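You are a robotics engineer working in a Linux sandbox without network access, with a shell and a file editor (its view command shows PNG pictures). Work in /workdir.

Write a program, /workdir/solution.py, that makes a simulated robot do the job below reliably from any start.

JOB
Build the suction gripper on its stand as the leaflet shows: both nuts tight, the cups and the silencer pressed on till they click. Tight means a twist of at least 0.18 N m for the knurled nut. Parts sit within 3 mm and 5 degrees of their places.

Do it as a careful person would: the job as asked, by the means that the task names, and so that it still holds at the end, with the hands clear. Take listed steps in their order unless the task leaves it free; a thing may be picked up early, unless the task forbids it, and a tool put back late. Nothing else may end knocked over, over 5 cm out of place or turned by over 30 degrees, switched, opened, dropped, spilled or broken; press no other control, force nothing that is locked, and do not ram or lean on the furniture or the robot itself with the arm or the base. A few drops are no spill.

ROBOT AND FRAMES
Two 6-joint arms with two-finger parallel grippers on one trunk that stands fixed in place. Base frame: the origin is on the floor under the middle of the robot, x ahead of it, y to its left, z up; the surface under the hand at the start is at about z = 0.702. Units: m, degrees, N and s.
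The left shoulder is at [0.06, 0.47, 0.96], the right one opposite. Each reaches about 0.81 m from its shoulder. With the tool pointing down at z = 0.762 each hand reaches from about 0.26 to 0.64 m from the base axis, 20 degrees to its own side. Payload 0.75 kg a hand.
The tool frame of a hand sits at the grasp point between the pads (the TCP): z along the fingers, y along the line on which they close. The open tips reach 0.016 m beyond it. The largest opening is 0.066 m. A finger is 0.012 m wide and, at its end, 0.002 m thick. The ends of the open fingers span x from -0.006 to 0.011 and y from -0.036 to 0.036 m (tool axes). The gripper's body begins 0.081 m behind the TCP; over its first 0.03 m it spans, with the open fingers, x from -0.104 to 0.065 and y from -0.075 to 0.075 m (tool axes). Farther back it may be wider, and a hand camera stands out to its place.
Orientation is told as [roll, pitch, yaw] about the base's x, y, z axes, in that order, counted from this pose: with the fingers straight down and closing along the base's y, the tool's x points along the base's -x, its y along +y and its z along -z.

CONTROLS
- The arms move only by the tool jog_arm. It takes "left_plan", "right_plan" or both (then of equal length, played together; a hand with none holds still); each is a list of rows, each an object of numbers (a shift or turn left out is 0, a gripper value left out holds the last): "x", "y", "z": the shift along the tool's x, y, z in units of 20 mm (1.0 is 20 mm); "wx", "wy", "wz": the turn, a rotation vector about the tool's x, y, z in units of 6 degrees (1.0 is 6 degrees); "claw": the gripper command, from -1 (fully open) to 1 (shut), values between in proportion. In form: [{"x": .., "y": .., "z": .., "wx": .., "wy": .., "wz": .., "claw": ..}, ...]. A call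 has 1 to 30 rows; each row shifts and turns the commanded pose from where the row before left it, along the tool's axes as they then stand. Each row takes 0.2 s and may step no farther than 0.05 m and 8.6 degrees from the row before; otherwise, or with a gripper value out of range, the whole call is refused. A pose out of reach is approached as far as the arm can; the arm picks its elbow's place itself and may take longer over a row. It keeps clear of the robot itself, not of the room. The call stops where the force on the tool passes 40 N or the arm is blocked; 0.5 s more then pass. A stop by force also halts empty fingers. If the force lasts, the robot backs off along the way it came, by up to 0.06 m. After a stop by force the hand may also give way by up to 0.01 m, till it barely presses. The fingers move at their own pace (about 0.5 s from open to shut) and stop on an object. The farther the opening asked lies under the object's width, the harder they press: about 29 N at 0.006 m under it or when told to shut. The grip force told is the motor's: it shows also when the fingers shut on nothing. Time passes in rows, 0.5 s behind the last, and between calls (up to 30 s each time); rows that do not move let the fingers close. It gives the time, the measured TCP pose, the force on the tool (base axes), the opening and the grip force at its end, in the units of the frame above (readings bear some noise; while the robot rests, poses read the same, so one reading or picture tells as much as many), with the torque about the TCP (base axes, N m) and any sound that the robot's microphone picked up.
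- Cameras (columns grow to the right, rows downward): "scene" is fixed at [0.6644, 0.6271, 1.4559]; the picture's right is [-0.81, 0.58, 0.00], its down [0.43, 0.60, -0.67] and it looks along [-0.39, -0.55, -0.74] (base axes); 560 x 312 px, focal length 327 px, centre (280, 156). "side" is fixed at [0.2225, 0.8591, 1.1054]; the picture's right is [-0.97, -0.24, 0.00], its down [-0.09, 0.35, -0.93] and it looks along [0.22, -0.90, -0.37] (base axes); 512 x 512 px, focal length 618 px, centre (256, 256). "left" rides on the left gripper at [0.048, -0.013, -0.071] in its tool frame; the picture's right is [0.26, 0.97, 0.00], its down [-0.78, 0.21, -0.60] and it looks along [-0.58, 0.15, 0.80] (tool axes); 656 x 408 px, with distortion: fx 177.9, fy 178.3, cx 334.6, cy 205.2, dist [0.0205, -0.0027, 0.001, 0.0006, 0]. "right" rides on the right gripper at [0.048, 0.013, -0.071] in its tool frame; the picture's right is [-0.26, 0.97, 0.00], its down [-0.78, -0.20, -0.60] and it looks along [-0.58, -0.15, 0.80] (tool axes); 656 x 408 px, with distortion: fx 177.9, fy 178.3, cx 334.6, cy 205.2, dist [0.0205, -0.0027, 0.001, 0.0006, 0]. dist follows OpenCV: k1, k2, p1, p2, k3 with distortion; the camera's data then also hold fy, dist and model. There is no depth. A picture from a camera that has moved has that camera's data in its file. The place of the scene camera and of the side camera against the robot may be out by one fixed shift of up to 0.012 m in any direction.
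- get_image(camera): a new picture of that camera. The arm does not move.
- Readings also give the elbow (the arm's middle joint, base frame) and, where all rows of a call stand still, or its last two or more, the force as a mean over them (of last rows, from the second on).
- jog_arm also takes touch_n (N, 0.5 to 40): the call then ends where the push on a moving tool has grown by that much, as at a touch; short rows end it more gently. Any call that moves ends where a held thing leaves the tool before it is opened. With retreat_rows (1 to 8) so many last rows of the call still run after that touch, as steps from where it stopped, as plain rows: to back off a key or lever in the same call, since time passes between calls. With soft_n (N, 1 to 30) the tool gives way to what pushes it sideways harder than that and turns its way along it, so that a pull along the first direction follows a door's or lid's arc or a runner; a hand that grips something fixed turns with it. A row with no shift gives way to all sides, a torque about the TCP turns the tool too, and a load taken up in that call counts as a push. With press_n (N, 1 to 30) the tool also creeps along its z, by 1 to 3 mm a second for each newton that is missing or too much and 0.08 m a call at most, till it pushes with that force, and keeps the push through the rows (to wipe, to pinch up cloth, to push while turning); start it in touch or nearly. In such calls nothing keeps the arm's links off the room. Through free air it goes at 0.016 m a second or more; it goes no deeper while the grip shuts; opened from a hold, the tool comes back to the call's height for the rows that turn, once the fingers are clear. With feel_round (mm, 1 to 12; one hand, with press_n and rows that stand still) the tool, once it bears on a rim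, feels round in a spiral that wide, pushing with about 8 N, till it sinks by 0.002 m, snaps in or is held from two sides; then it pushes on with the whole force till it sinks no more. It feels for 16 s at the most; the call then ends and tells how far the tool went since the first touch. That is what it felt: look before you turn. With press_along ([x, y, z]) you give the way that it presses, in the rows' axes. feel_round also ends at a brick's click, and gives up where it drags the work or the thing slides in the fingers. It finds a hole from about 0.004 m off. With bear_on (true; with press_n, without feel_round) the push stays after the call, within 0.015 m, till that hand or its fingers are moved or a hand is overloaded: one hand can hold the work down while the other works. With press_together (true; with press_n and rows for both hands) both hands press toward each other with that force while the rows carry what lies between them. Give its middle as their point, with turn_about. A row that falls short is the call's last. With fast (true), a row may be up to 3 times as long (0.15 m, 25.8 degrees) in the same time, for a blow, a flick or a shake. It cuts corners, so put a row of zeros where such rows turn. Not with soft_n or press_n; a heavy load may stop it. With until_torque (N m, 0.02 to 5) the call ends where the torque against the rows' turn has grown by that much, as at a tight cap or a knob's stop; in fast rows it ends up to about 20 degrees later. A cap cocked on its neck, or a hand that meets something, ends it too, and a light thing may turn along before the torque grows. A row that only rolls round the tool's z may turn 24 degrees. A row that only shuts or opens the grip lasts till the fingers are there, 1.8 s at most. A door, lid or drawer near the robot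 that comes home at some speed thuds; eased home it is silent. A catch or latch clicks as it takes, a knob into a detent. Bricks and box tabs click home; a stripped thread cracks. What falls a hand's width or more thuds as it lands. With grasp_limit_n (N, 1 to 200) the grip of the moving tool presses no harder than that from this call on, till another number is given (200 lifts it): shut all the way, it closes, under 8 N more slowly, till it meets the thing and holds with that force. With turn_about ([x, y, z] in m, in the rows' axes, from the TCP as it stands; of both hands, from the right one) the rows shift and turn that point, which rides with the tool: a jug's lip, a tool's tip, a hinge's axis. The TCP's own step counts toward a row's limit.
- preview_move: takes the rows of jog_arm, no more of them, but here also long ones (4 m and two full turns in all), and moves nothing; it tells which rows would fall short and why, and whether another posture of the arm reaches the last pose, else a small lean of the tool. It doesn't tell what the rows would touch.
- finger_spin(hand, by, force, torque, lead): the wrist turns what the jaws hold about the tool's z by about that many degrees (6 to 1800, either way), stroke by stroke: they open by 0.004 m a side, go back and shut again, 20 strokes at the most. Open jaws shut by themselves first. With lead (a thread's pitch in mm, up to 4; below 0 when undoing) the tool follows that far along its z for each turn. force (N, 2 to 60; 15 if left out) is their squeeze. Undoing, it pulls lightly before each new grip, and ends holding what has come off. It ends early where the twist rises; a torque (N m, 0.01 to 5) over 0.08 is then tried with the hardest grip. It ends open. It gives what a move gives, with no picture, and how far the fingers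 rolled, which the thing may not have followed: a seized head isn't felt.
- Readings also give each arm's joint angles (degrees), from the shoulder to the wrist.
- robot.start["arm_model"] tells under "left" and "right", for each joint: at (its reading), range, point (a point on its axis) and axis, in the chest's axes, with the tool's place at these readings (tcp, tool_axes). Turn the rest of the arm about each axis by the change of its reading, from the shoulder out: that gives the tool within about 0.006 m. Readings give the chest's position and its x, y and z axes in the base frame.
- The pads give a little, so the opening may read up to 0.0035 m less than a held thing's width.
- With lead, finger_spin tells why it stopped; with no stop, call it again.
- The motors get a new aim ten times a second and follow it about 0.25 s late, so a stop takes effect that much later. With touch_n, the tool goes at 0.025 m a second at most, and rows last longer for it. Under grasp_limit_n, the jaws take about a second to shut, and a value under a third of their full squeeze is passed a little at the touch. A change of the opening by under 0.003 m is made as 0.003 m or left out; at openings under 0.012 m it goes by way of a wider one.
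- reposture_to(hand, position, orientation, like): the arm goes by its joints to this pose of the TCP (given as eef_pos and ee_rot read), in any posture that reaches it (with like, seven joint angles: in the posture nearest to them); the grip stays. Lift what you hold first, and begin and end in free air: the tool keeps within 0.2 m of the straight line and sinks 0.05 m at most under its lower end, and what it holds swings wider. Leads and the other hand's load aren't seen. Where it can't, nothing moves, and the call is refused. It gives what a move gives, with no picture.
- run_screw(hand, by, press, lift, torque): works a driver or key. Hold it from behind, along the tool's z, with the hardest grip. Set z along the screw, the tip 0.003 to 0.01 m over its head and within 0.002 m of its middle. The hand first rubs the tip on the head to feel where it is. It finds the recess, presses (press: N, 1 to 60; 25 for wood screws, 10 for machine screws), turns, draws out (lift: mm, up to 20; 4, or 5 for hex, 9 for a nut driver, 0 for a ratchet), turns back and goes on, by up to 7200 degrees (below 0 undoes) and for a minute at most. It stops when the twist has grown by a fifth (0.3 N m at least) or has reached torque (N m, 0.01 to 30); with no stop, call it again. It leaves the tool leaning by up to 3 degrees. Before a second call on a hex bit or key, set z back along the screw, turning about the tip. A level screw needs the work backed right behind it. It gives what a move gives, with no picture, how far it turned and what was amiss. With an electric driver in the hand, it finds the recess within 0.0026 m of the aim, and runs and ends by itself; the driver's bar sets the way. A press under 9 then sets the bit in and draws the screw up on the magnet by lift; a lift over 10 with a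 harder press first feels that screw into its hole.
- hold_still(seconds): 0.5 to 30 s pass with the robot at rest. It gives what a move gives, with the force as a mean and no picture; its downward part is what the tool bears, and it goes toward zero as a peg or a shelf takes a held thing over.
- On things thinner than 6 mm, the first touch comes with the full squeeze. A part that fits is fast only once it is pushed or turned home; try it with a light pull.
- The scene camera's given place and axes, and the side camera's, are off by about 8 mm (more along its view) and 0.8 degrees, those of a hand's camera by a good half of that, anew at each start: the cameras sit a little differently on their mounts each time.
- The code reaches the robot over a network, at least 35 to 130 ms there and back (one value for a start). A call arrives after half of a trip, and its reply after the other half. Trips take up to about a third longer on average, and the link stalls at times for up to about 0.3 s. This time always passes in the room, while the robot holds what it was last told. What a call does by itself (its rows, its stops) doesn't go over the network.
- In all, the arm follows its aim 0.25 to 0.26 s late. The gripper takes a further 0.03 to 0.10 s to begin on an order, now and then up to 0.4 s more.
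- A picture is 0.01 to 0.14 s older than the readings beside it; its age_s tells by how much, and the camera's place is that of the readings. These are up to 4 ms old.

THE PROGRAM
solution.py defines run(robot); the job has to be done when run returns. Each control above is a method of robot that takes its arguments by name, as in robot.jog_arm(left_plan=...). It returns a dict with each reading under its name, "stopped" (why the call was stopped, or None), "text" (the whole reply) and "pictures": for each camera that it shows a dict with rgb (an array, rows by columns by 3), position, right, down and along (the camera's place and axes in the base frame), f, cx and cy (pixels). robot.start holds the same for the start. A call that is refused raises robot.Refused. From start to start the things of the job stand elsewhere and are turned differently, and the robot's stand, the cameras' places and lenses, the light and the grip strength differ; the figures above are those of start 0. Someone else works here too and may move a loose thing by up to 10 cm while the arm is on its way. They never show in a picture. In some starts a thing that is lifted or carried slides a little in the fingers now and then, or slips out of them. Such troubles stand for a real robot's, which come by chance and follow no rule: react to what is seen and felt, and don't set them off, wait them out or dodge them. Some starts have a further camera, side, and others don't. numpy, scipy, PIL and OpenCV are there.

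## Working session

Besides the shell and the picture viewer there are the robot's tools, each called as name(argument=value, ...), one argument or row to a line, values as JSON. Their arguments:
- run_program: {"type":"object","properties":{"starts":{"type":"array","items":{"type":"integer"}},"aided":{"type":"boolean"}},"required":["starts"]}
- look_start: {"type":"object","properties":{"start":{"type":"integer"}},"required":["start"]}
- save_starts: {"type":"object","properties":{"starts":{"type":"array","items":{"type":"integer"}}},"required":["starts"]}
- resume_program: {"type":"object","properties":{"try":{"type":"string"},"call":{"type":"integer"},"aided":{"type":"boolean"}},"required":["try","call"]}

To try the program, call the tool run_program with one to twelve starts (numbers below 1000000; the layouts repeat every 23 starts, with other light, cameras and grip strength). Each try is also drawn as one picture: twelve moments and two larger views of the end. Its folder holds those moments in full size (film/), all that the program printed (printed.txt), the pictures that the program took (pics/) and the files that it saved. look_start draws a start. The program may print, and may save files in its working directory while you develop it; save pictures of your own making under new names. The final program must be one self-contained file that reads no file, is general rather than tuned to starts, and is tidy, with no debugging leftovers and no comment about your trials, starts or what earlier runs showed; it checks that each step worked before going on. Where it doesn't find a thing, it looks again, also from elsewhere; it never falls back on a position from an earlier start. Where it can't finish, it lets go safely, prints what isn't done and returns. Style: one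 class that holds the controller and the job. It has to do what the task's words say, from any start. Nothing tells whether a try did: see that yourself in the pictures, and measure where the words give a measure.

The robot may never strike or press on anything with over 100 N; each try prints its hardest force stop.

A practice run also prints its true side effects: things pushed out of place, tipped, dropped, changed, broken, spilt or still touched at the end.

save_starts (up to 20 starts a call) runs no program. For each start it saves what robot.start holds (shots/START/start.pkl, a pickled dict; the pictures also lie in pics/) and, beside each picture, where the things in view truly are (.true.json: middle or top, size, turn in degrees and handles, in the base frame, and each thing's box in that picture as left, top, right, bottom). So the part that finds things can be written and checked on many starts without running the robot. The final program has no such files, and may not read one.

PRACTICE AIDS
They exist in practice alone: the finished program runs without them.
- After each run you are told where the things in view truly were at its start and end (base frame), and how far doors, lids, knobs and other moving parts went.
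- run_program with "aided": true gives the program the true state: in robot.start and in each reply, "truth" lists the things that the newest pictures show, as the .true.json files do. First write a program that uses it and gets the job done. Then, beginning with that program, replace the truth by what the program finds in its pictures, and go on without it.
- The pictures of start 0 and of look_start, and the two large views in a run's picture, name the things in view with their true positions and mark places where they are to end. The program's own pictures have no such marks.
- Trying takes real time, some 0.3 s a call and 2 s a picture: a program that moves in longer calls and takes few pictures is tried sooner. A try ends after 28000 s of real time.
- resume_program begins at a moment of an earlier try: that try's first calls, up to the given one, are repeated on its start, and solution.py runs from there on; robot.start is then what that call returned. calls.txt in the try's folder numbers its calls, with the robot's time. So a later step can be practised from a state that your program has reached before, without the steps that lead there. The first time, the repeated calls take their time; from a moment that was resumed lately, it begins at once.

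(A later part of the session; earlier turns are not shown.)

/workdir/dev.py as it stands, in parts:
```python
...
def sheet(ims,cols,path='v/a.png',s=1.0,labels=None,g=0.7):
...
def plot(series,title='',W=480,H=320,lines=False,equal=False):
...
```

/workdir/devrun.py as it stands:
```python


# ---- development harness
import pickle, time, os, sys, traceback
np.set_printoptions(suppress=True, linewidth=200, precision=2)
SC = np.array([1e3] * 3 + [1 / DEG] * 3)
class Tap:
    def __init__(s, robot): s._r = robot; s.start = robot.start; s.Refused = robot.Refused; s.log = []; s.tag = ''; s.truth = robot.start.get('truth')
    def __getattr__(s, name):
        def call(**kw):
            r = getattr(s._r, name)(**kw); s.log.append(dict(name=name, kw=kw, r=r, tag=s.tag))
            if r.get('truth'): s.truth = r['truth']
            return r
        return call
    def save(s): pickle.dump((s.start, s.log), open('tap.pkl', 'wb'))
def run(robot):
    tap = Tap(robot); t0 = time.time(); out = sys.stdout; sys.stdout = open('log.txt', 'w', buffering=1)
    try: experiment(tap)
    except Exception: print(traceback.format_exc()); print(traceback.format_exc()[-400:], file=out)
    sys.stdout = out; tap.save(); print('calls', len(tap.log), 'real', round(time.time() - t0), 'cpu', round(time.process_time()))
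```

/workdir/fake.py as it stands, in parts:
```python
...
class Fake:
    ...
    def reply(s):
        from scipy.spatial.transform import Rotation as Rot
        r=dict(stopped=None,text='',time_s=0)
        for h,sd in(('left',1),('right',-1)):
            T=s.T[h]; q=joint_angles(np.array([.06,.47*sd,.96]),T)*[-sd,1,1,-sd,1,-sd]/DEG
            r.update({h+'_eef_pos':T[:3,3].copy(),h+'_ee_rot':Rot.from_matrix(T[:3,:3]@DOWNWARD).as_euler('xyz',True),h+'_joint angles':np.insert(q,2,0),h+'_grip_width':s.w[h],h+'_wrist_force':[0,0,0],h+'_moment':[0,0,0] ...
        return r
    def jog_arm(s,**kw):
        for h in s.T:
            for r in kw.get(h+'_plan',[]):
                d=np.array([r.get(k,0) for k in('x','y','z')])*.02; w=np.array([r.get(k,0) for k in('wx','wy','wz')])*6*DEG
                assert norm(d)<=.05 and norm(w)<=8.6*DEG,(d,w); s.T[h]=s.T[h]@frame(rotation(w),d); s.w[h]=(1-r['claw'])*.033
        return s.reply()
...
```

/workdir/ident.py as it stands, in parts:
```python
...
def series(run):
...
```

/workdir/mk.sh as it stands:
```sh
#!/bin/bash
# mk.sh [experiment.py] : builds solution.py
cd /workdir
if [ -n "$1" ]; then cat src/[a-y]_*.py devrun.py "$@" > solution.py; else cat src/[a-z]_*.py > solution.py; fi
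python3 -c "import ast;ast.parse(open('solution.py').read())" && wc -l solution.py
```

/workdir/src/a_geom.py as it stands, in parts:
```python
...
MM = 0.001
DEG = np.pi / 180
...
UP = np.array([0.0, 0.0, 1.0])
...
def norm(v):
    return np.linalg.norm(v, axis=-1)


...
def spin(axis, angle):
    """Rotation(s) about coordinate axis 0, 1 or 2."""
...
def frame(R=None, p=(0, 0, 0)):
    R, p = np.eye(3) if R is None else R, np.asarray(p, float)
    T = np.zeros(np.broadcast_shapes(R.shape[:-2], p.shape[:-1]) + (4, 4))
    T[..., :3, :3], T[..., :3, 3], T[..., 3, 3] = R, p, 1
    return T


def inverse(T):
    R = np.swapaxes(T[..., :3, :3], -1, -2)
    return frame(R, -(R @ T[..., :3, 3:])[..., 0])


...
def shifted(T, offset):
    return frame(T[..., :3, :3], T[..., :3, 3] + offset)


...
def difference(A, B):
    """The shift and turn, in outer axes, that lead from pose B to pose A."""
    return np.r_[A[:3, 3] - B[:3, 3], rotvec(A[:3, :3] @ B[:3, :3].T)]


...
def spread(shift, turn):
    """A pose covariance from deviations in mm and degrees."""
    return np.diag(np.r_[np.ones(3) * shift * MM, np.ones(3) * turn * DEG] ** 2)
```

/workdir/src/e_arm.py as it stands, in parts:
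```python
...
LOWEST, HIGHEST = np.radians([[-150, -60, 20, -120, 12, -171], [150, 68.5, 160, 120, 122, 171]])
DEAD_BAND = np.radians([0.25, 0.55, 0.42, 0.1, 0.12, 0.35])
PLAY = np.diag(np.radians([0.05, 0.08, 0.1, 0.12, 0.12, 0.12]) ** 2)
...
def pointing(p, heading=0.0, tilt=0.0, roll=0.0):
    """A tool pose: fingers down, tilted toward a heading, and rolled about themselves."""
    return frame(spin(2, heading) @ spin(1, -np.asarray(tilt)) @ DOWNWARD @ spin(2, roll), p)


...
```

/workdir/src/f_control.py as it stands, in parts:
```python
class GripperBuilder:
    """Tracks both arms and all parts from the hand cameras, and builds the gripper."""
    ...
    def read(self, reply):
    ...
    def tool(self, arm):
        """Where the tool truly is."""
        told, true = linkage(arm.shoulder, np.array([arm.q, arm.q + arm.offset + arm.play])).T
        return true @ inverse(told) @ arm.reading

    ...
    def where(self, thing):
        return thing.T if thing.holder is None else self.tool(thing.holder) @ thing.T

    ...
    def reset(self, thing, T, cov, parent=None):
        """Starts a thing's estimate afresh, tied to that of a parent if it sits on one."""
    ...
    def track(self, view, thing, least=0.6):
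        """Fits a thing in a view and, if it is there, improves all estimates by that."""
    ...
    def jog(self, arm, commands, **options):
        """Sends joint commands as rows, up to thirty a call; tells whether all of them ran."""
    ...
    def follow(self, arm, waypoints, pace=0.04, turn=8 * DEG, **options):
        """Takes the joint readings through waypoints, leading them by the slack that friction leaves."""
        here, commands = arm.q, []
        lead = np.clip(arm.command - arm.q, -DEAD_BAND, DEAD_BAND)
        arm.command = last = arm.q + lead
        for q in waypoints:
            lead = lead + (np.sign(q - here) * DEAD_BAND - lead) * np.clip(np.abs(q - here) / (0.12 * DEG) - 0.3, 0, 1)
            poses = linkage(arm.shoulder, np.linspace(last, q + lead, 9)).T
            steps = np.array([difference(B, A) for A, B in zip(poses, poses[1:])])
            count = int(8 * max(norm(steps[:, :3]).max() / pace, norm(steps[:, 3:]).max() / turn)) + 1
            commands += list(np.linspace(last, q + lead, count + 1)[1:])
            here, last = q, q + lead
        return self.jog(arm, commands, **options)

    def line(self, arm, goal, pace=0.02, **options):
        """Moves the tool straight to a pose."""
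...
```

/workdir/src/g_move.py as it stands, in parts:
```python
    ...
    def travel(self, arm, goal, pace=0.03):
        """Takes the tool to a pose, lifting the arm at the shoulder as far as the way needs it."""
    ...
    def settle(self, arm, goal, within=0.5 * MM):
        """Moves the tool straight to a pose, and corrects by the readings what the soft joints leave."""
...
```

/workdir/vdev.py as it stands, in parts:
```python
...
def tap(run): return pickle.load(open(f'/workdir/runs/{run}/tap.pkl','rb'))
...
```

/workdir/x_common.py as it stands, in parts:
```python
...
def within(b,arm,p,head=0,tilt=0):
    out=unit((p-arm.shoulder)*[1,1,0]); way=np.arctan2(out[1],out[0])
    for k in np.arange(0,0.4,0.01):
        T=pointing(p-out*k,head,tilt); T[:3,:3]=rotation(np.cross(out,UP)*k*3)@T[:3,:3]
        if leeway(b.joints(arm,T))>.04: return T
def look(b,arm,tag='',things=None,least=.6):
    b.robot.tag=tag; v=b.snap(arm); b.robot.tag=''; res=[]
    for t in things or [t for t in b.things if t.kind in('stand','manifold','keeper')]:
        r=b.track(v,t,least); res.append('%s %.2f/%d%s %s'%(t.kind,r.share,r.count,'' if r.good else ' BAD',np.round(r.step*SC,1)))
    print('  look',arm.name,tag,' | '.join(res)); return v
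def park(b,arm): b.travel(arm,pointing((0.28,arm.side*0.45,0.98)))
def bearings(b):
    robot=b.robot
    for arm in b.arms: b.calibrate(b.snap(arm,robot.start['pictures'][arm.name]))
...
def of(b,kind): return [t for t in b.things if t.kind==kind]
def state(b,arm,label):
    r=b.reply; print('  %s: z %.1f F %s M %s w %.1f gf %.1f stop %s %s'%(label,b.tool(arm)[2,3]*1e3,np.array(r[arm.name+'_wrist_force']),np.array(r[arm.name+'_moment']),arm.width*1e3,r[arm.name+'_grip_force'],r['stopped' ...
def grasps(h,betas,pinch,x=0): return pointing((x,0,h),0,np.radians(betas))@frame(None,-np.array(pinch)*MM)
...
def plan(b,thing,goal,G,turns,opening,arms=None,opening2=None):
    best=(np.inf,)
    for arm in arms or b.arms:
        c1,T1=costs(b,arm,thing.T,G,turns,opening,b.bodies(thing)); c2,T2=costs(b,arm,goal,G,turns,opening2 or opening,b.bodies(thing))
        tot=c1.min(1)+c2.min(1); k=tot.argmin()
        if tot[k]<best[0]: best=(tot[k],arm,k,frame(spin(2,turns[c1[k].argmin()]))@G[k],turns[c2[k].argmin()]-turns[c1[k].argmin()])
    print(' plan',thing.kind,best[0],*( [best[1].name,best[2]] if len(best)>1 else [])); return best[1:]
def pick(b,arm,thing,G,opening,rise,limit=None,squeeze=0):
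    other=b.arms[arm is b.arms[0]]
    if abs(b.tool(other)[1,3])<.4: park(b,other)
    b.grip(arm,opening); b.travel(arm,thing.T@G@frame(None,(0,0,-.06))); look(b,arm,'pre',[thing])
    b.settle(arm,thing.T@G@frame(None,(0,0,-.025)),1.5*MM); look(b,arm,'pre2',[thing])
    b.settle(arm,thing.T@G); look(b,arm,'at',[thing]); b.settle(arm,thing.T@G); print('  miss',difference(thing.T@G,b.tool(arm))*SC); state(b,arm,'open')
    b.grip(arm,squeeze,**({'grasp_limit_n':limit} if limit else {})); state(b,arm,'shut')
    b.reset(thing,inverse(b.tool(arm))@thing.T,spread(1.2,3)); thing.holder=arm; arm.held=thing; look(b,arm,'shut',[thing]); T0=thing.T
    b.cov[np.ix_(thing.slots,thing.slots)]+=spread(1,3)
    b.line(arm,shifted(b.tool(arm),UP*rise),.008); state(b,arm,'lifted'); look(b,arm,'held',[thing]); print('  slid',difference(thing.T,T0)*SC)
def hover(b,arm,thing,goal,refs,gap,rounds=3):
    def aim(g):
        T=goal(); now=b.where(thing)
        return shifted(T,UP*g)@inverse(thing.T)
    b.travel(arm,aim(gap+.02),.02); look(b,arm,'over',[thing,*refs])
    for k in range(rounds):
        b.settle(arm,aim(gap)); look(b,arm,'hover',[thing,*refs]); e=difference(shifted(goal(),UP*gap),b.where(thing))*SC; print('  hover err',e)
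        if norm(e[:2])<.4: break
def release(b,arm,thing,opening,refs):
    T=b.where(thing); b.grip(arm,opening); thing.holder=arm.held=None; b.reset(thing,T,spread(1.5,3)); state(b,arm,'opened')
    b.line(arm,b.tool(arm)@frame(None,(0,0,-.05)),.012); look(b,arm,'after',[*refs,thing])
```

View /workdir/v/a.png

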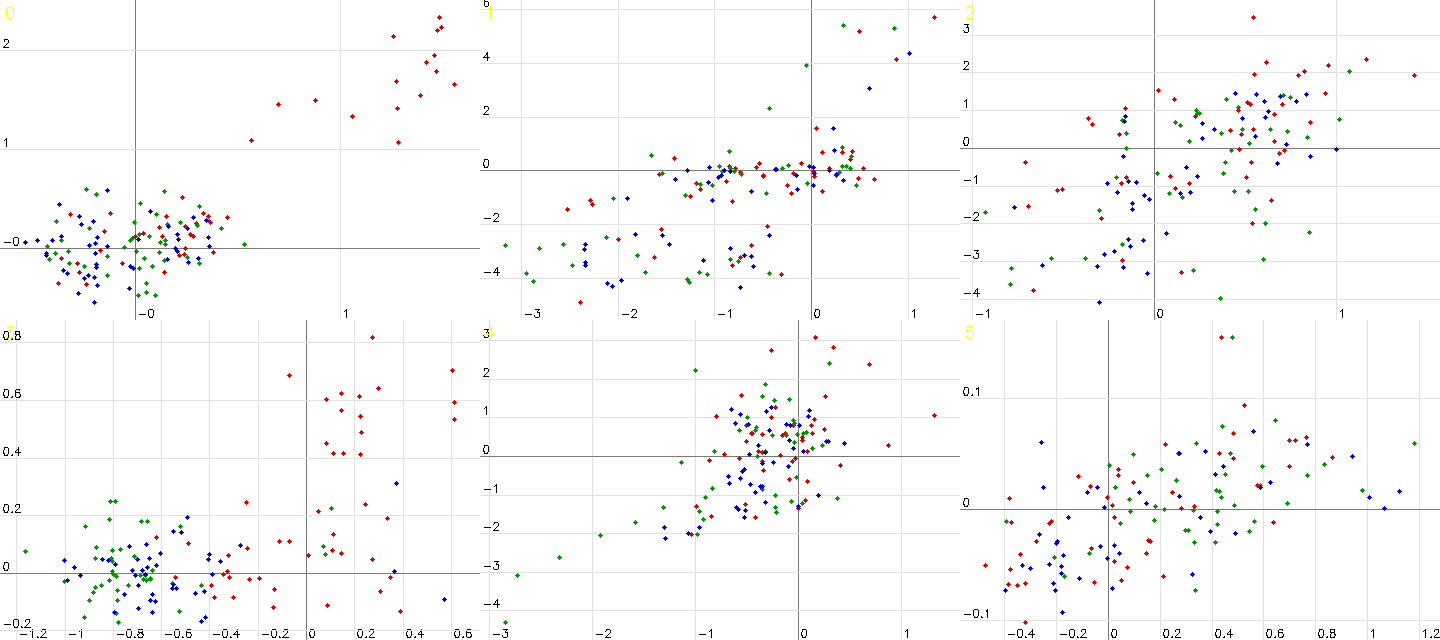

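```bash
cd /workdir && python3 - <<'E'
from ident import *
for run in('007_start0','007_start9'):
    S=[s for s in series(run) if s.arm=='left']
    for s in S[:6]+S[-42:-2]: print('%5.1f %2d'%(s.t,len(s.qs)-1),'lead',(s.cmd-s.q)/DEG,'dcmd',(s.qs[-1]-s.qs[0])/DEG,'W',s.W[:3],'gf',round(s.gf))
    print()
E
```

```text
  2.0  7 lead [ 0.37 -0.11  0.11  0.24 -0.15  0.43] dcmd [ 24.92 -23.27  35.53   0.16 -13.55  24.8 ] W [ 2.8 -1.7  1.8] gf 0
 23.0  1 lead [ 0.24  0.18 -0.36  0.35  0.04  0.27] dcmd [0. 0. 0. 0. 0. 0.] W [ 2.2 -0.2  0.7] gf 0
 24.1  1 lead [ 0.25  0.25 -0.34  0.34  0.04  0.28] dcmd [0. 0. 0. 0. 0. 0.] W [ 2.7 -1.3 -0.3] gf 0
 27.9 16 lead [-0.12  0.11 -0.29  0.11  0.   -0.38] dcmd [-35.25  67.32 -72.1    0.16   5.41 -35.42] W [-5.5  3.9 -0.5] gf 0
 30.3  8 lead [-0.06 -1.57  0.94 -0.32 -0.79  0.76] dcmd [-11.05  -9.86  26.54   2.45 -33.28  48.02] W [ 3.9 -4.5 -1.5] gf 0
 33.3 11 lead [-0.31 -1.19  0.22 -0.33  0.12 -0.06] dcmd [  -2.07   -8.01   11.6    23.86   10.67 -100.51] W [ 2.4 -3.2 -1.9] gf 0
 30.3  8 lead [-0.06 -1.57  0.94 -0.32 -0.79  0.76] dcmd [-11.05  -9.86  26.54   2.45 -33.28  48.02] W [ 3.9 -4.5 -1.5] gf 0
 33.3 11 lead [-0.31 -1.19  0.22 -0.33  0.12 -0.06] dcmd [  -2.07   -8.01   11.6    23.86   10.67 -100.51] W [ 2.4 -3.2 -1.9] gf 0
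 37.4 17 lead [ 0.3   0.48 -0.69 -0.62  0.07  0.87] dcmd [ 13.54  17.19 -27.7  -23.6   11.03 151.35] W [-4.9  3.2  0.7] gf 0
 40.6 12 lead [ 0.29 -0.58  0.02 -0.13  0.15 -0.38] dcmd [  8.27 -27.03  37.66  -0.58 -11.01 -83.71] W [ 4.1 -2.6 -0.7] gf 0
 41.5  1 lead [ 0.24 -0.5  -0.16 -0.14  0.26 -0.32] dcmd [0. 0. 0. 0. 0. 0.] W [ 3.5 -1.8 -1. ] gf 0
 46.8 23 lead [ 0.14  0.4   0.48  0.27 -0.35 -0.07] dcmd [  1.57  13.99   1.25   0.69 -13.97 180.76] W [ 0.2 -0.5  0.8] gf 0
 48.1  3 lead [-0.37  0.42  0.54  0.09 -0.72 -0.22] dcmd [-0.61  4.93  0.13  0.76 -5.25 -1.15] W [0.9 0.5 1.6] gf 0
 49.0  1 lead [-0.24  0.32 -0.19 -0.38 -0.17  0.7 ] dcmd [-0.24  0.   -0.73 -0.49 -0.24  1.14] W [0.5 0.6 1.6] gf 0
 50.3  3 lead [-0.15  0.65 -0.51  0.11 -0.08  0.04] dcmd [ 0.07  3.77 -0.48 -0.14 -2.99 -0.08] W [-2.6  0.9  0.9] gf 0
 51.2  1 lead [ 0.21  0.53 -0.53 -0.2   0.09  0.16] dcmd [ 0.42  0.17 -0.43  0.23  0.32 -0.35] W [-2.9  1.9  2.1] gf 0
 52.0  1 lead [ 0.36 -0.25 -0.18 -0.49 -0.33  0.57] dcmd [ 0.11 -0.78 -0.03 -0.32  0.18  0.51] W [-2.3  0.5 -0.2] gf 0
 52.8  1 lead [ 0.27 -0.54  0.53  0.14 -0.35  0.22] dcmd [ 0.15 -0.24  0.83 -0.27 -0.43  0.02] W [ 2.5 -2.  -1. ] gf 0
 53.8  1 lead [-0.27 -0.73  0.46  0.39 -0.12 -0.35] dcmd [-0.52 -0.23  0.41  0.97 -0.14 -0.96] W [ 3.1 -0.9 -1.9] gf 0
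 54.6  1 lead [-0.36 -0.82 -0.16  0.31 -0.35 -0.28] dcmd [-0.15 -0.11 -1.11 -0.11  0.51 -0.05] W [-0.6  0.7 -2.4] gf 0
 55.4  1 lead [-0.17 -0.85  0.7  -0.3  -0.45  0.21] dcmd [-0.08 -0.08  0.83 -0.03 -0.3   0.24] W [ 3.  -1.5 -1.4] gf 0
 56.2  1 lead [ 0.33 -0.88  0.66 -0.07 -0.46  0.48] dcmd [ 0.56 -0.04  0.27 -0.64 -0.11  0.64] W [ 2.4 -2.5 -2.7] gf 0
 57.7  1 lead [ 0.12 -0.79  0.42  0.01 -0.39  0.02] dcmd [0. 0. 0. 0. 0. 0.] W [ 1.2 -1.3 -0.3] gf 29
 59.9  7 lead [ 0.15 -1.62  0.11 -0.11 -0.5   0.16] dcmd [ 0.   -7.26  0.55  0.09  7.06 -0.12] W [ 1.  -1.4 -8.9] gf 29
 66.7 30 lead [ 0.   -0.31 -0.67 -0.32 -0.42 -0.32] dcmd [ -13.79   19.01  -45.89    0.52   24.47 -220.33] W [-5.8  5.2 -4.9] gf 29
 69.0  8 lead [-0.28 -0.82 -0.18 -0.34 -0.51 -0.34] dcmd [ -4.23   8.91 -14.04   0.14   7.48 -67.74] W [-4.   4.7 -4.3] gf 29
 70.2  2 lead [ 0.04 -0.5   0.69 -0.54 -0.86  0.64] dcmd [ 0.31  1.55  1.32 -0.64 -2.73  0.94] W [ 0.  -0.4 -0.2] gf 28
 71.0  1 lead [ 0.23 -0.63  0.15 -0.25 -1.03  0.44] dcmd [ 0.22  0.4  -1.03 -0.29 -0.06  0.19] W [-7.4  6.2 -1.6] gf 28
 71.9  1 lead [ 0.36 -1.56  0.53  0.05 -0.51 -0.23] dcmd [ 0.13 -0.71  0.73  0.3  -0.18 -0.7 ] W [ 1.9 -2.8 -5.1] gf 29
 72.7  1 lead [ 0.56 -2.    0.47  0.11 -0.22 -0.05] dcmd [ 0.12 -0.45 -0.22  0.29  0.53 -0.17] W [ 3.1 -5.9 -6.5] gf 29
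 73.7  1 lead [ 0.7  -2.29  0.96  0.22  0.34 -0.11] dcmd [ 0.14 -0.46  0.98  0.11  0.1   0.02] W [  7.5 -11.8  -6.6] gf 29
 74.5  1 lead [ 0.88 -2.39  0.54  0.22  0.14  0.02] dcmd [ 0.17 -0.15 -1.07 -0.    0.78  0.08] W [-0.5 -3.1 -9.5] gf 30
 75.3  1 lead [ 1.06 -2.52  1.43  0.23 -0.26  0.33] dcmd [ 0.18 -0.12  0.8   0.01 -0.32  0.31] W [  7.5 -11.4  -6.9] gf 29
 76.2  1 lead [ 1.28 -2.27  1.17  0.08  0.17  0.48] dcmd [ 0.18 -0.13  0.53 -0.   -0.28  0.13] W [  8.7 -12.2  -7.2] gf 29
 77.1  1 lead [ 1.39 -1.14  0.79  0.15  0.69  0.53] dcmd [ 0.18  0.96  0.07 -0.01  0.18  0.02] W [  5.6 -10.1  -5.1] gf 29
 78.0  1 lead [ 1.55 -0.73  0.09 -0.07  1.32  0.7 ] dcmd [ 0.14  0.4  -0.71 -0.14  0.72  0.14] W [ 0.2 -4.5 -7.4] gf 29
 78.8  1 lead [ 1.48 -0.45  0.19  0.27  0.88  0.25] dcmd [ 0.16  0.41 -0.6  -0.17  0.62  0.17] W [-3.2 -2.5 -4.1] gf 29
 79.7  1 lead [ 1.28 -0.21  0.51  0.61  0.41 -0.47] dcmd [-0.2   0.26  0.27  0.34 -0.45 -0.71] W [-3.3  0.1 -1.1] gf 29
 81.2  3 lead [ 1.27  0.11  0.66  0.61 -0.06 -0.38] dcmd [ 0.    0.35  0.1   0.   -0.45  0.  ] W [-2.8 -1.3  1.4] gf 29
 82.4  3 lead [ 1.26  0.02  0.71  0.61 -0.03 -0.37] dcmd [ 0.    0.36  0.08  0.   -0.44  0.  ] W [-2.9 -2.3  0.1] gf 29
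 83.6  3 lead [ 1.42  0.03  0.86  0.3  -0.04 -0.  ] dcmd [ 0.    0.5   0.07  0.   -0.43  0.  ] W [ 0.4 -5.2 -1.7] gf 29
 84.9  3 lead [1.49 0.05 0.62 0.14 0.27 0.15] dcmd [ 0.    0.4   0.05  0.   -0.5  -0.  ] W [ 2.4 -8.1  0.1] gf 29
 86.2  3 lead [ 1.46  0.49  0.54  0.22 -0.26  0.1 ] dcmd [ 0.    0.4   0.02  0.   -0.65 -0.  ] W [ 0.4 -5.4  7.3] gf 29
 87.4  3 lead [ 1.47  0.88  0.55  0.15 -0.57  0.03] dcmd [ 0.    0.39  0.01  0.   -0.4  -0.  ] W [-2.8 -1.5  7.3] gf 29
 88.6  3 lead [ 1.47  1.26  0.51  0.08 -0.84  0.05] dcmd [ 0.   0.4 -0.   0.  -0.4 -0. ] W [-8.6  3.8 12.7] gf 29
 89.8  1 lead [ 0.45 -0.19  0.64 -0.24 -0.99  0.07] dcmd [0. 0. 0. 0. 0. 0.] W [-5.1  4.6  2.2] gf 0

  1.9  6 lead [ 0.07 -0.36  0.48  0.37 -0.08 -0.04] dcmd [ 20.82 -22.4   31.86  -0.13 -10.81  20.71] W [ 2.2 -2.   0.7] gf 0
 25.1  1 lead [-0.14  0.02 -0.16  0.37  0.28 -0.25] dcmd [0. 0. 0. 0. 0. 0.] W [ 2.2 -0.4  1. ] gf 0
 26.4  1 lead [-0.19  0.02 -0.16  0.57  0.29 -0.26] dcmd [0. 0. 0. 0. 0. 0.] W [2.6 0.2 0.4] gf 0
 30.1 15 lead [-0.27  0.32 -0.77 -0.27  0.2  -0.23] dcmd [-39.96  54.42 -48.97   0.43  -4.87 -40.14] W [-4.1  3.2  0. ] gf 0
 32.6  8 lead [-0.26 -1.29  0.69 -0.73 -0.61  0.77] dcmd [-11.98  -5.44  18.05   3.96 -26.19  42.38] W [ 2.2 -4.3 -1. ] gf 0
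 35.8 12 lead [-0.37 -0.91  0.45 -0.46  0.1  -0.03] dcmd [  -2.39   -7.22   10.41   21.73   14.56 -101.44] W [ 2.3 -4.  -1.3] gf 0
 26.4  1 lead [-0.19  0.02 -0.16  0.57  0.29 -0.26] dcmd [0. 0. 0. 0. 0. 0.] W [2.6 0.2 0.4] gf 0
 30.1 15 lead [-0.27  0.32 -0.77 -0.27  0.2  -0.23] dcmd [-39.96  54.42 -48.97   0.43  -4.87 -40.14] W [-4.1  3.2  0. ] gf 0
 32.6  8 lead [-0.26 -1.29  0.69 -0.73 -0.61  0.77] dcmd [-11.98  -5.44  18.05   3.96 -26.19  42.38] W [ 2.2 -4.3 -1. ] gf 0
 35.8 12 lead [-0.37 -0.91  0.45 -0.46  0.1  -0.03] dcmd [  -2.39   -7.22   10.41   21.73   14.56 -101.44] W [ 2.3 -4.  -1.3] gf 0
 40.0 17 lead [ 0.36  0.02 -0.12 -0.7  -0.35  0.62] dcmd [ 16.19  13.45 -19.7  -24.21   3.53 155.97] W [-3.2  2.8 -0.2] gf 0
 43.2 12 lead [-0.36 -1.07  0.62 -0.36 -0.08 -0.27] dcmd [ -13.3   -15.64   15.92    0.1    -0.79 -105.28] W [ 2.2 -3.6 -1.8] gf 0
 44.2  1 lead [-0.33 -1.06  0.56 -0.42 -0.11 -0.  ] dcmd [0. 0. 0. 0. 0. 0.] W [ 3.2 -3.3 -0.4] gf 0
 47.2 11 lead [ 0.19  0.24  0.61 -0.79 -0.05  0.94] dcmd [  1.5   11.68   6.03   0.18 -16.58  86.71] W [ 0.7 -1.2  1.5] gf 0
 48.6  3 lead [ 0.21  0.18 -0.2  -1.   -0.46  1.07] dcmd [ 0.24  5.32 -0.9  -0.29 -4.83  0.53] W [-2.3  2.5  2. ] gf 0
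 50.0  3 lead [ 0.16  0.26 -0.06 -0.99 -0.67  1.01] dcmd [ 0.    3.71 -0.34 -0.04 -3.61  0.04] W [-1.8  2.9  1.8] gf 0
 50.9  1 lead [ 0.21 -0.03  0.56 -0.82  0.05  0.59] dcmd [ 0.09 -0.27  1.05  0.08 -0.41 -0.33] W [ 0.2 -0.8  0. ] gf 0
 51.7  1 lead [ 0.21 -0.38  0.33 -0.72  0.45  0.27] dcmd [ 0.05 -0.35 -0.12  0.19  0.73 -0.43] W [ 0.8 -1.  -0.9] gf 0
 52.6  1 lead [ 0.16 -0.62 -0.26 -0.85 -0.09  0.32] dcmd [-0.   -0.26 -0.75  0.08  0.39 -0.07] W [-1.5  1.3 -1.1] gf 0
 53.6  1 lead [-0.4  -0.62 -0.1  -0.93 -0.54  0.49] dcmd [-0.55  0.01 -0.02 -0.1  -0.64 -0.  ] W [-1.   1.1 -0.8] gf 0
 54.4  1 lead [-0.48 -0.84  0.78 -0.96 -0.28  1.12] dcmd [-0.07 -0.19  0.94 -0.04 -0.41  0.64] W [ 2.  -3.2 -2.1] gf 0
 55.3  1 lead [-0.53 -0.94  0.6  -0.55  0.02  0.36] dcmd [-0.07 -0.15  0.2  -0.01  0.26  0.15] W [ 2.1 -3.1 -2.9] gf 0
 56.1  1 lead [-0.43 -1.02 -0.15 -0.71 -0.35 -0.01] dcmd [-0.05 -0.07 -0.92  0.39  0.29 -0.76] W [-0.6  1.1 -2.3] gf 0
 57.1  1 lead [-0.43 -0.97 -0.17 -0.75 -0.24  0.02] dcmd [0. 0. 0. 0. 0. 0.] W [ 0.1  0.2 -0.2] gf 28
 59.3  7 lead [-0.25 -1.54  0.26 -0.79  0.11  0.39] dcmd [ 0.05 -7.49  1.1   0.04  7.33 -0.01] W [ 3.9 -3.9 -9.2] gf 29
 65.1 24 lead [ 0.36 -0.74 -0.3  -0.65 -0.52 -0.21] dcmd [   4.75   23.03  -49.56   -0.29   25.64 -169.97] W [-5.5  6.4 -5.5] gf 28
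 66.3  2 lead [ 0.26 -0.61 -0.31 -0.61 -0.32 -0.11] dcmd [ 0.01  1.82  0.04 -0.18 -2.95  0.11] W [-3.9  4.2 -4.5] gf 28
 67.1  1 lead [ 0.28 -0.69 -0.62 -0.52  0.    0.41] dcmd [ 0.03  0.02 -0.44 -0.07  0.48  0.59] W [-4.8  4.7 -3.5] gf 28
 68.0  1 lead [ 0.31 -1.12 -0.04 -0.4  -0.59  0.37] dcmd [ 0.03 -0.42 -0.14  0.1   0.11  0.09] W [-4.6  5.6 -3.8] gf 27
 68.8  1 lead [ 0.26 -1.47  0.67 -0.39 -0.48  0.15] dcmd [ 0.02 -0.35  0.76  0.11 -0.59 -0.2 ] W [ 3.  -3.2 -6.4] gf 28
 69.8  1 lead [ 0.02 -1.82  0.73 -0.62 -0.31  0.02] dcmd [-0.28 -0.4   0.83 -0.01 -0.03 -0.48] W [ 3.5 -4.2 -6.4] gf 28
 70.7  1 lead [-0.01 -1.96 -0.14 -0.67 -0.53  0.44] dcmd [-0.01 -0.05 -1.08 -0.21  0.31  0.71] W [-0.8  1.4 -6.9] gf 29
 71.5  1 lead [-0.03 -2.06 -0.22 -0.64 -0.68  0.27] dcmd [-0.03 -0.14 -0.04 -0.05 -0.37 -0.05] W [-1.1  2.3 -7. ] gf 28
 72.4  1 lead [-0.02 -2.11 -0.27 -0.7  -0.57 -0.18] dcmd [-0.02 -0.1  -0.09  0.02 -0.   -0.71] W [-1.7  2.7 -6.7] gf 28
 73.4  1 lead [-0.13 -2.34  1.   -0.55 -0.65  0.04] dcmd [-0.09 -0.22  1.19 -0.01 -0.15  0.21] W [ 2.9 -5.  -7.1] gf 28
 74.4  1 lead [-0.18 -2.34  0.86 -0.4  -0.57  0.12] dcmd [-0.02 -0.04  0.06  0.07  0.26  0.43] W [ 3.3 -4.3 -7.2] gf 28
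 75.2  1 lead [-0.19 -2.33 -0.03 -0.42 -0.39 -0.4 ] dcmd [-0.05 -0.01 -0.82  0.14 -0.01 -0.62] W [ 1.2 -1.1 -6.7] gf 28
 76.1  1 lead [-0.2  -2.34 -0.12 -0.44 -0.31 -0.33] dcmd [-0.01  0.01 -0.2  -0.02  0.17 -0.13] W [ 0.9 -0.1 -6.6] gf 28
 77.9  5 lead [-0.23 -0.83 -0.06 -0.54 -0.42 -0.3 ] dcmd [-0.01  1.48  0.02 -0.01 -0.67  0.  ] W [-2.2  3.5 -3.7] gf 28
 79.2  3 lead [-0.18 -0.62 -0.17 -0.63 -0.51 -0.2 ] dcmd [-0.    0.4   0.04 -0.   -0.5  -0.  ] W [-3.6  5.5 -3.4] gf 28
 80.4  3 lead [-0.19 -0.44 -0.13 -0.64 -0.6  -0.19] dcmd [-0.    0.41  0.02 -0.   -0.43 -0.  ] W [-3.3  4.5 -2.1] gf 28
 81.8  3 lead [-0.2  -0.16  0.07 -0.64 -1.07 -0.2 ] dcmd [-0.    0.41  0.01 -0.   -0.42  0.  ] W [-4.9  7.4  3.2] gf 28
 83.1  3 lead [-0.19  0.22  0.14 -0.66 -0.96 -0.17] dcmd [-0.    0.42  0.   -0.   -0.42 -0.  ] W [-5.2  6.1  6.2] gf 28
 84.3  3 lead [-0.2   0.59  0.24 -0.66 -1.29 -0.18] dcmd [-0.    0.42  0.   -0.   -0.42 -0.  ] W [-6.3  6.8  9.4] gf 28
 85.6  3 lead [-0.22  1.01  0.26 -0.68 -1.3  -0.18] dcmd [-0.    0.42 -0.01 -0.   -0.41 -0.  ] W [-4.8  5.8 11.3] gf 28
 86.8  1 lead [-0.28 -0.15  0.2  -0.7  -0.36 -0.08] dcmd [0. 0. 0. 0. 0. 0.] W [-1.6  3.1  0.2] gf 0
```

View /workdir/runs/007_start0/film.png

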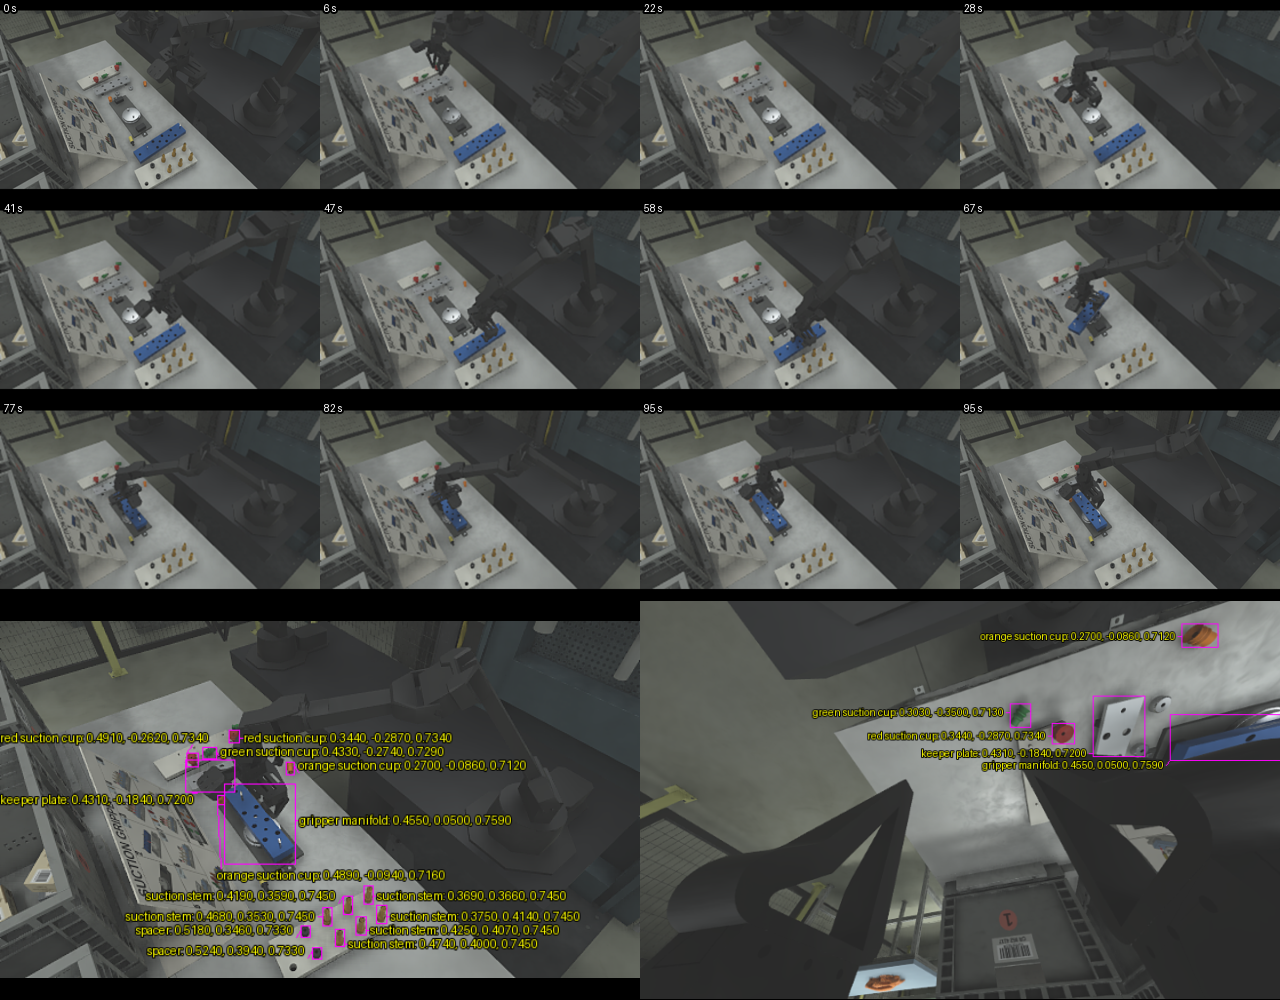

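```bash
cd /workdir && cat > e5.py <<'E'
def experiment(robot):
    b=GripperBuilder(robot); L,R=b.arms
    b.travel(L,pointing((0.45,0.1,0.87),-.6,20*DEG)); b.line(L,shifted(b.tool(L),-UP*.02))
    for k in range(4): b.read(robot.hold_still(seconds=.5))
    for j,step,n in((4,.1,10),(3,.1,10),(0,.08,10),(2,.15,10),(1,.2,10),(5,.2,8)):
        robot.tag='j%d'%j
        for sg in(1,-1,-1,1):
            for k in range(n//2 if False else n):
                q=L.command.copy(); q[j]+=sg*step*DEG; b.jog(L,[q])
        for k in range(2): b.read(robot.hold_still(seconds=1))
E
./mk.sh e5.py
```

```text
879 solution.py
```

run_program(
  starts=[4],
  aided=true,
)

```text
start 4: the program ran to its end; ended at 224 s after 250 calls; force stops 0; side effects: none; picture: runs/008_start4/film.png
truly, at the start (base frame, m): gripper manifold middle [0.422, 0.263, 0.729], turned -7.0 degrees; keeper plate middle [0.434, -0.192, 0.72], turned -3.0 degrees; suction stem middle [0.362, 0.427, 0.745], turned -95.0 degrees; suction stem middle [0.358, 0.379, 0.745], turned -95.0 degrees; suction stem middle [0.412, 0.423, 0.745], turned -95.0 degrees; suction stem middle [0.407, 0.375, 0.745], turned -95.0 degrees; suction stem middle [0.461, 0.418, 0.745], turned -95.0 degrees; suction stem middle [0.457, 0.371, 0.745], turned -95.0 degrees; spacer middle [0.511, 0.414, 0.733], turned -95.0 degrees; spacer middle [0.507, 0.366, 0.733], turned -95.0 degrees; green suction cup middle [0.527, -0.111, 0.713], turned -36.0 degrees; green suction cup middle [0.455, -0.308, 0.729], turned 73.0 degrees; red suction cup middle [0.37, -0.322, 0.734], turned 93.0 degrees; red suction cup middle [0.269, -0.248, 0.718], turned -34.0 degrees; orange suction cup middle [0.256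, -0.144, 0.712], turned -134.0 degrees; orange suction cup middle [0.419, 0.012, 0.722], turned -178.0 degrees
truly, at the end (base frame, m): gripper manifold middle [0.422, 0.263, 0.729], turned -7.0 degrees; keeper plate middle [0.434, -0.192, 0.72], turned -3.0 degrees; suction stem middle [0.362, 0.427, 0.745], turned -95.0 degrees; suction stem middle [0.358, 0.379, 0.745], turned -95.0 degrees; suction stem middle [0.412, 0.423, 0.745], turned -95.0 degrees; suction stem middle [0.407, 0.375, 0.745], turned -95.0 degrees; suction stem middle [0.461, 0.418, 0.745], turned -95.0 degrees; suction stem middle [0.457, 0.371, 0.745], turned -95.0 degrees; spacer middle [0.511, 0.414, 0.733], turned -95.0 degrees; spacer middle [0.507, 0.366, 0.733], turned -95.0 degrees; green suction cup middle [0.527, -0.111, 0.713], turned -36.0 degrees; green suction cup middle [0.455, -0.308, 0.729], turned 73.0 degrees; red suction cup middle [0.37, -0.322, 0.734], turned 93.0 degrees; red suction cup middle [0.269, -0.248, 0.718], turned -34.0 degrees; orange suction cup middle [0.256, -0.144, 0.712], turned -134.0 degrees; orange suction cup middle [0.419, 0.012, 0.722], turned -178.0 degrees
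calls 250 real 257 cpu 1
```

```bash
cd /workdir && python3 - <<'E'
from ident import *
from dev import plot
S=[s for s in series('008_start4') if s.arm=='left'][2:]
Q=np.array([s.q0 for s in S])/DEG; C=np.array([s.cmd for s in S])/DEG; n=np.arange(len(S))
ims=[plot([(n,Q[:,j]-Q[0,j]),(n,C[:,j]-Q[0,j])],'q%d'%(j+1),W=800,H=330,lines=True) for j in range(6)]
sheet(ims,2,g=1)
st,L=tap('008_start4')
for l in L[1:6]: print(l['name'],l['r']['left_joint angles'],l['r']['left_eef_pos'],l['r']['time_s'])
E
```

```text
jog_arm [45.0, 32.6, 0.0, 87.3, -6.5, 41.6, 15.1] [0.4496, 0.1016, 0.8425] 4.4
hold_still [45.0, 32.7, 0.0, 87.3, -6.5, 41.5, 15.1] [0.4494, 0.1016, 0.8418] 5.5
hold_still [45.0, 32.7, 0.0, 87.3, -6.5, 41.5, 15.1] [0.4493, 0.1018, 0.8415] 6.7
hold_still [45.0, 32.7, 0.0, 87.4, -6.5, 41.5, 15.1] [0.4492, 0.1019, 0.8413] 7.8
hold_still [45.0, 32.7, 0.0, 87.4, -6.5, 41.5, 15.1] [0.4492, 0.1022, 0.8409] 8.9
```

View /workdir/v/a.png

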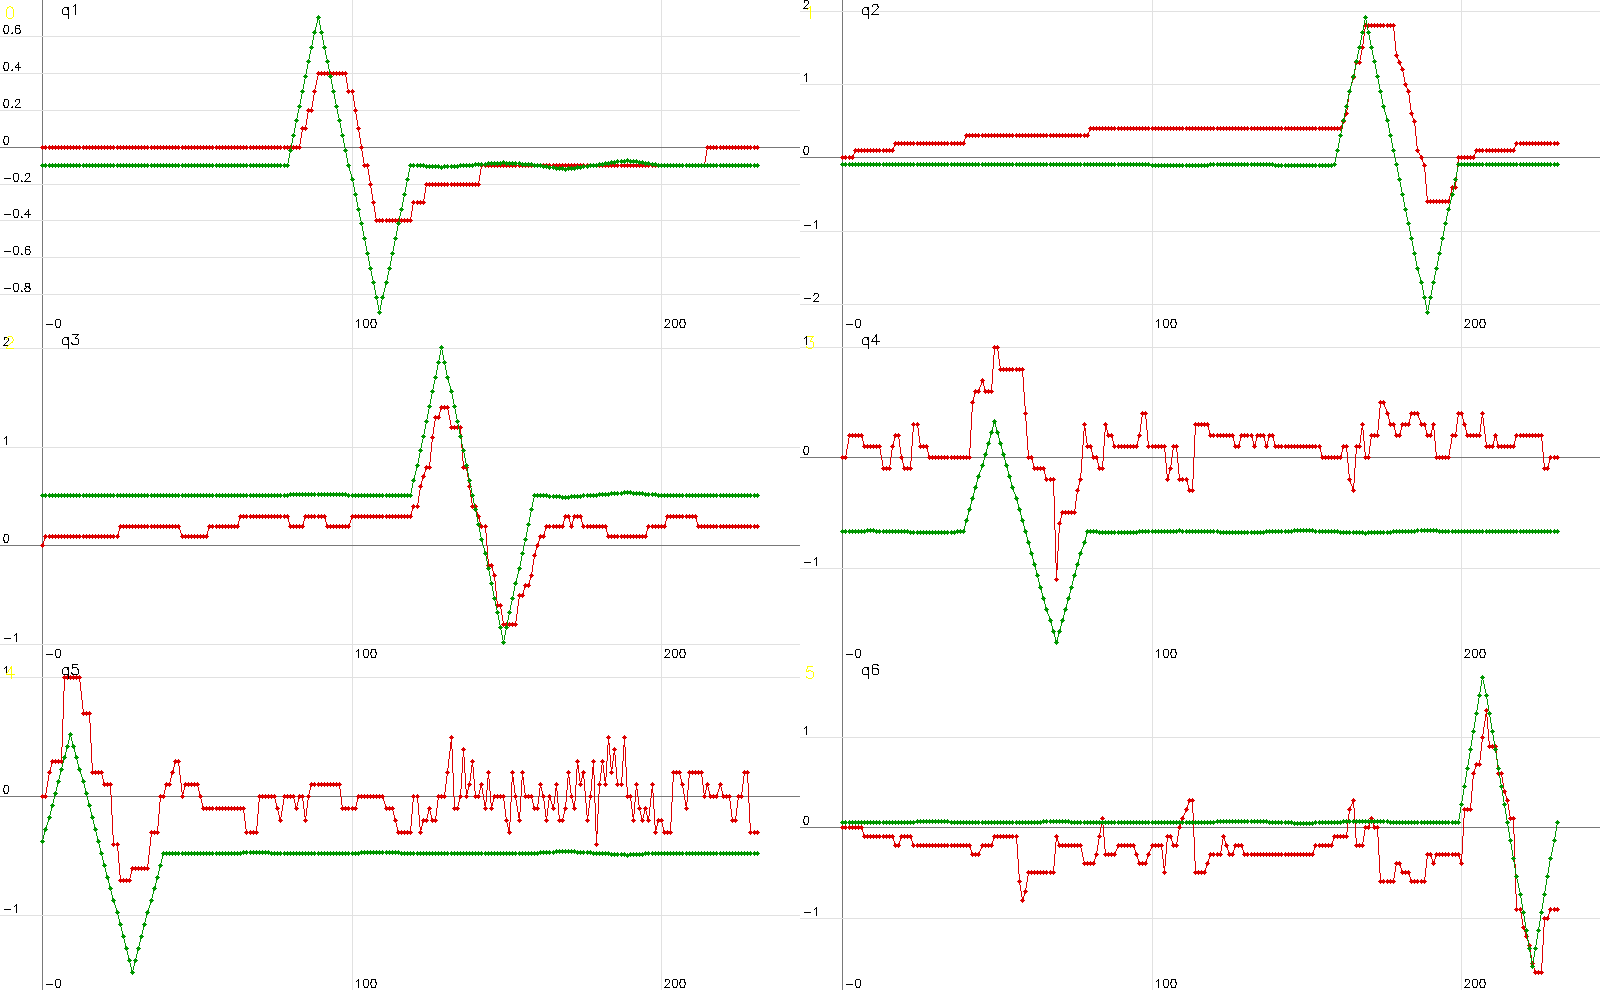

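```bash
cd /workdir && python3 - <<'E'
s=open('src/e_arm.py').read()
s=s.replace("DEAD_BAND = np.radians([0.25, 0.55, 0.42, 0.1, 0.12, 0.35])","DEAD_BAND = np.radians([0.3, 0.7, 0.38, 0, 0, 0])")
open('src/e_arm.py','w').write(s)
s=open('src/f_control.py').read()
s=s.replace("""        lead = np.clip(arm.command - arm.q, -DEAD_BAND, DEAD_BAND)
        arm.command = last = arm.q + lead
""","""        lead = np.clip(arm.command - arm.q, -DEAD_BAND, DEAD_BAND)
        arm.command = last = arm.q + np.where(DEAD_BAND > 0, lead, 0.4 * (arm.command - arm.q))
""")
open('src/f_control.py','w').write(s)
s=open('x_common.py').read()
s=s.replace("""        r=b.track(v,t,least); res""","""        r=b.track(v,t,least)
        if t.holder is not None and (not r.good or r.share<.8):
            keep=b.cov.copy(); b.cov[np.ix_(t.slots,t.slots)]+=spread(np.array([5,1,5]),np.array([2,9,2])); r=b.track(v,t,least); res.append('WIDE')
            if not r.good: b.cov=keep
        res""")
s=s.replace("""def hover(b,arm,thing,goal,refs,gap,rounds=3):
    def aim(g):
        T=goal(); now=b.where(thing)
        return shifted(T,UP*g)@inverse(thing.T)
    b.travel(arm,aim(gap+.02),.02); look(b,arm,'over',[thing,*refs])
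    for k in range(rounds):
        b.settle(arm,aim(gap)); look(b,arm,'hover',[thing,*refs]); e=difference(shifted(goal(),UP*gap),b.where(thing))*SC; print('  hover err',e)
        if norm(e[:2])<.4: break
""","""def hover(b,arm,thing,goal,refs,gap,rounds=4):
    def aim(g): return shifted(goal(),UP*g)@inverse(thing.T)
    b.travel(arm,aim(gap+.02),.02); look(b,arm,'over',[thing,*refs])
    for k in range(rounds):
        g=gap+(.006 if k==0 else 0)
        b.line(arm,aim(g),.008); look(b,arm,'hover',[thing,*refs]); e=difference(shifted(goal(),UP*g),b.where(thing))*SC; print('  hover err',e)
        if k and norm(e[:2])<1: break
def feel(b,arm,thing,goal,n,width=4,rows=3):
    way=-b.tool(arm)[2,:3]; t0=b.reply['time_s']; b.robot.tag='feel'
    b.read(b.robot.jog_arm(**{arm.name+'_plan':[dict(claw=arm.claw)]*rows},press_n=n,press_along=way.tolist(),**({'feel_round':width} if width else {}))); arm.command=arm.q.copy()
    print('  FEEL %.1fs'%(b.reply['time_s']-t0),[l for l in b.reply['text'].split('\\n') if not l.startswith(('left','right','chest','time'))]); state(b,arm,'felt'); print('   err',difference(goal(),b.where(thing))*SC)
""")
s=s.replace("b.settle(arm,thing.T@G); look(b,arm,'at',[thing]); b.settle(arm,thing.T@G);","b.settle(arm,thing.T@G,1*MM);")
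s=s.replace("b.settle(arm,thing.T@G@frame(None,(0,0,-.025)),1.5*MM)","b.line(arm,thing.T@G@frame(None,(0,0,-.025)))")
s=s.replace("b.reset(thing,T,spread(1.5,3))","b.reset(thing,T,spread(3,3))")
open('x_common.py','w').write(s)
E
cat > e6.py <<'E'
TURNS=np.arange(24)*15*DEG
def experiment(robot):
    b=GripperBuilder(robot); stand=bearings(b); L,R=b.arms
    m=of(b,'manifold')[0]; goal=lambda:stand.T@frame(None,(0,0,.030))
    b.travel(L,within(b,L,m.T[:3,3]+(0,0,.18))); look(b,L,'man',[m])
    G=np.array([frame(spin(2,f))@g for f in(0,np.pi) for g in grasps(.013,np.arange(-40,51,10),(3,0,9),.02*np.cos(f))])
    arm,k,G,_=plan(b,m,goal(),G,np.zeros(1),.066,[L])
    pick(b,arm,m,G,.066,.05)
    hover(b,arm,m,goal,[stand],.020)
    feel(b,arm,m,goal,6); look(b,arm,'down',[m,stand])
    release(b,arm,m,.066,[stand]); print('placed',difference(goal(),m.T)*SC)
    b.reset(m,goal(),spread(np.array([.3,.3,.1]),np.array([.05,.05,.3])),stand)
    b.travel(L,within(b,L,stand.T[:3,3]+(0,.05,.17))); look(b,L,'check')
    stems=of(b,'stem'); b.travel(L,within(b,L,stems[2].T[:3,3]+(0,-.05,.19))); look(b,L,'stems',stems)
    for i,(st,seat,betas) in enumerate(zip(stems,[(50,17),(50,-17),(0,17),(0,-17),(-50,17),(-50,-17)],([0,10,-10,20],[30,40],[0,10,-10],[45],[-30],[0]))):
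        G=grasps(.052,np.array(betas),(3,0,8)); P=lambda:m.T@frame(None,(seat[0]*MM,seat[1]*MM,.004))
        res=plan(b,st,P(),G,TURNS,.024,[L])
        if not res: continue
        arm,k,G,turn=res; goal=lambda:P()@frame(spin(2,turn))
        pick(b,arm,st,G,.024,.04)
        hover(b,arm,st,goal,[m],.021)
        feel(b,arm,st,goal,6,3); look(b,arm,'down',[st,m])
        release(b,arm,st,.024,[m]); print('placed',difference(goal(),st.T)*SC)
        b.line(arm,shifted(b.tool(arm),UP*.02))
E
./mk.sh x_common.py e6.py
```

```text
980 solution.py
```

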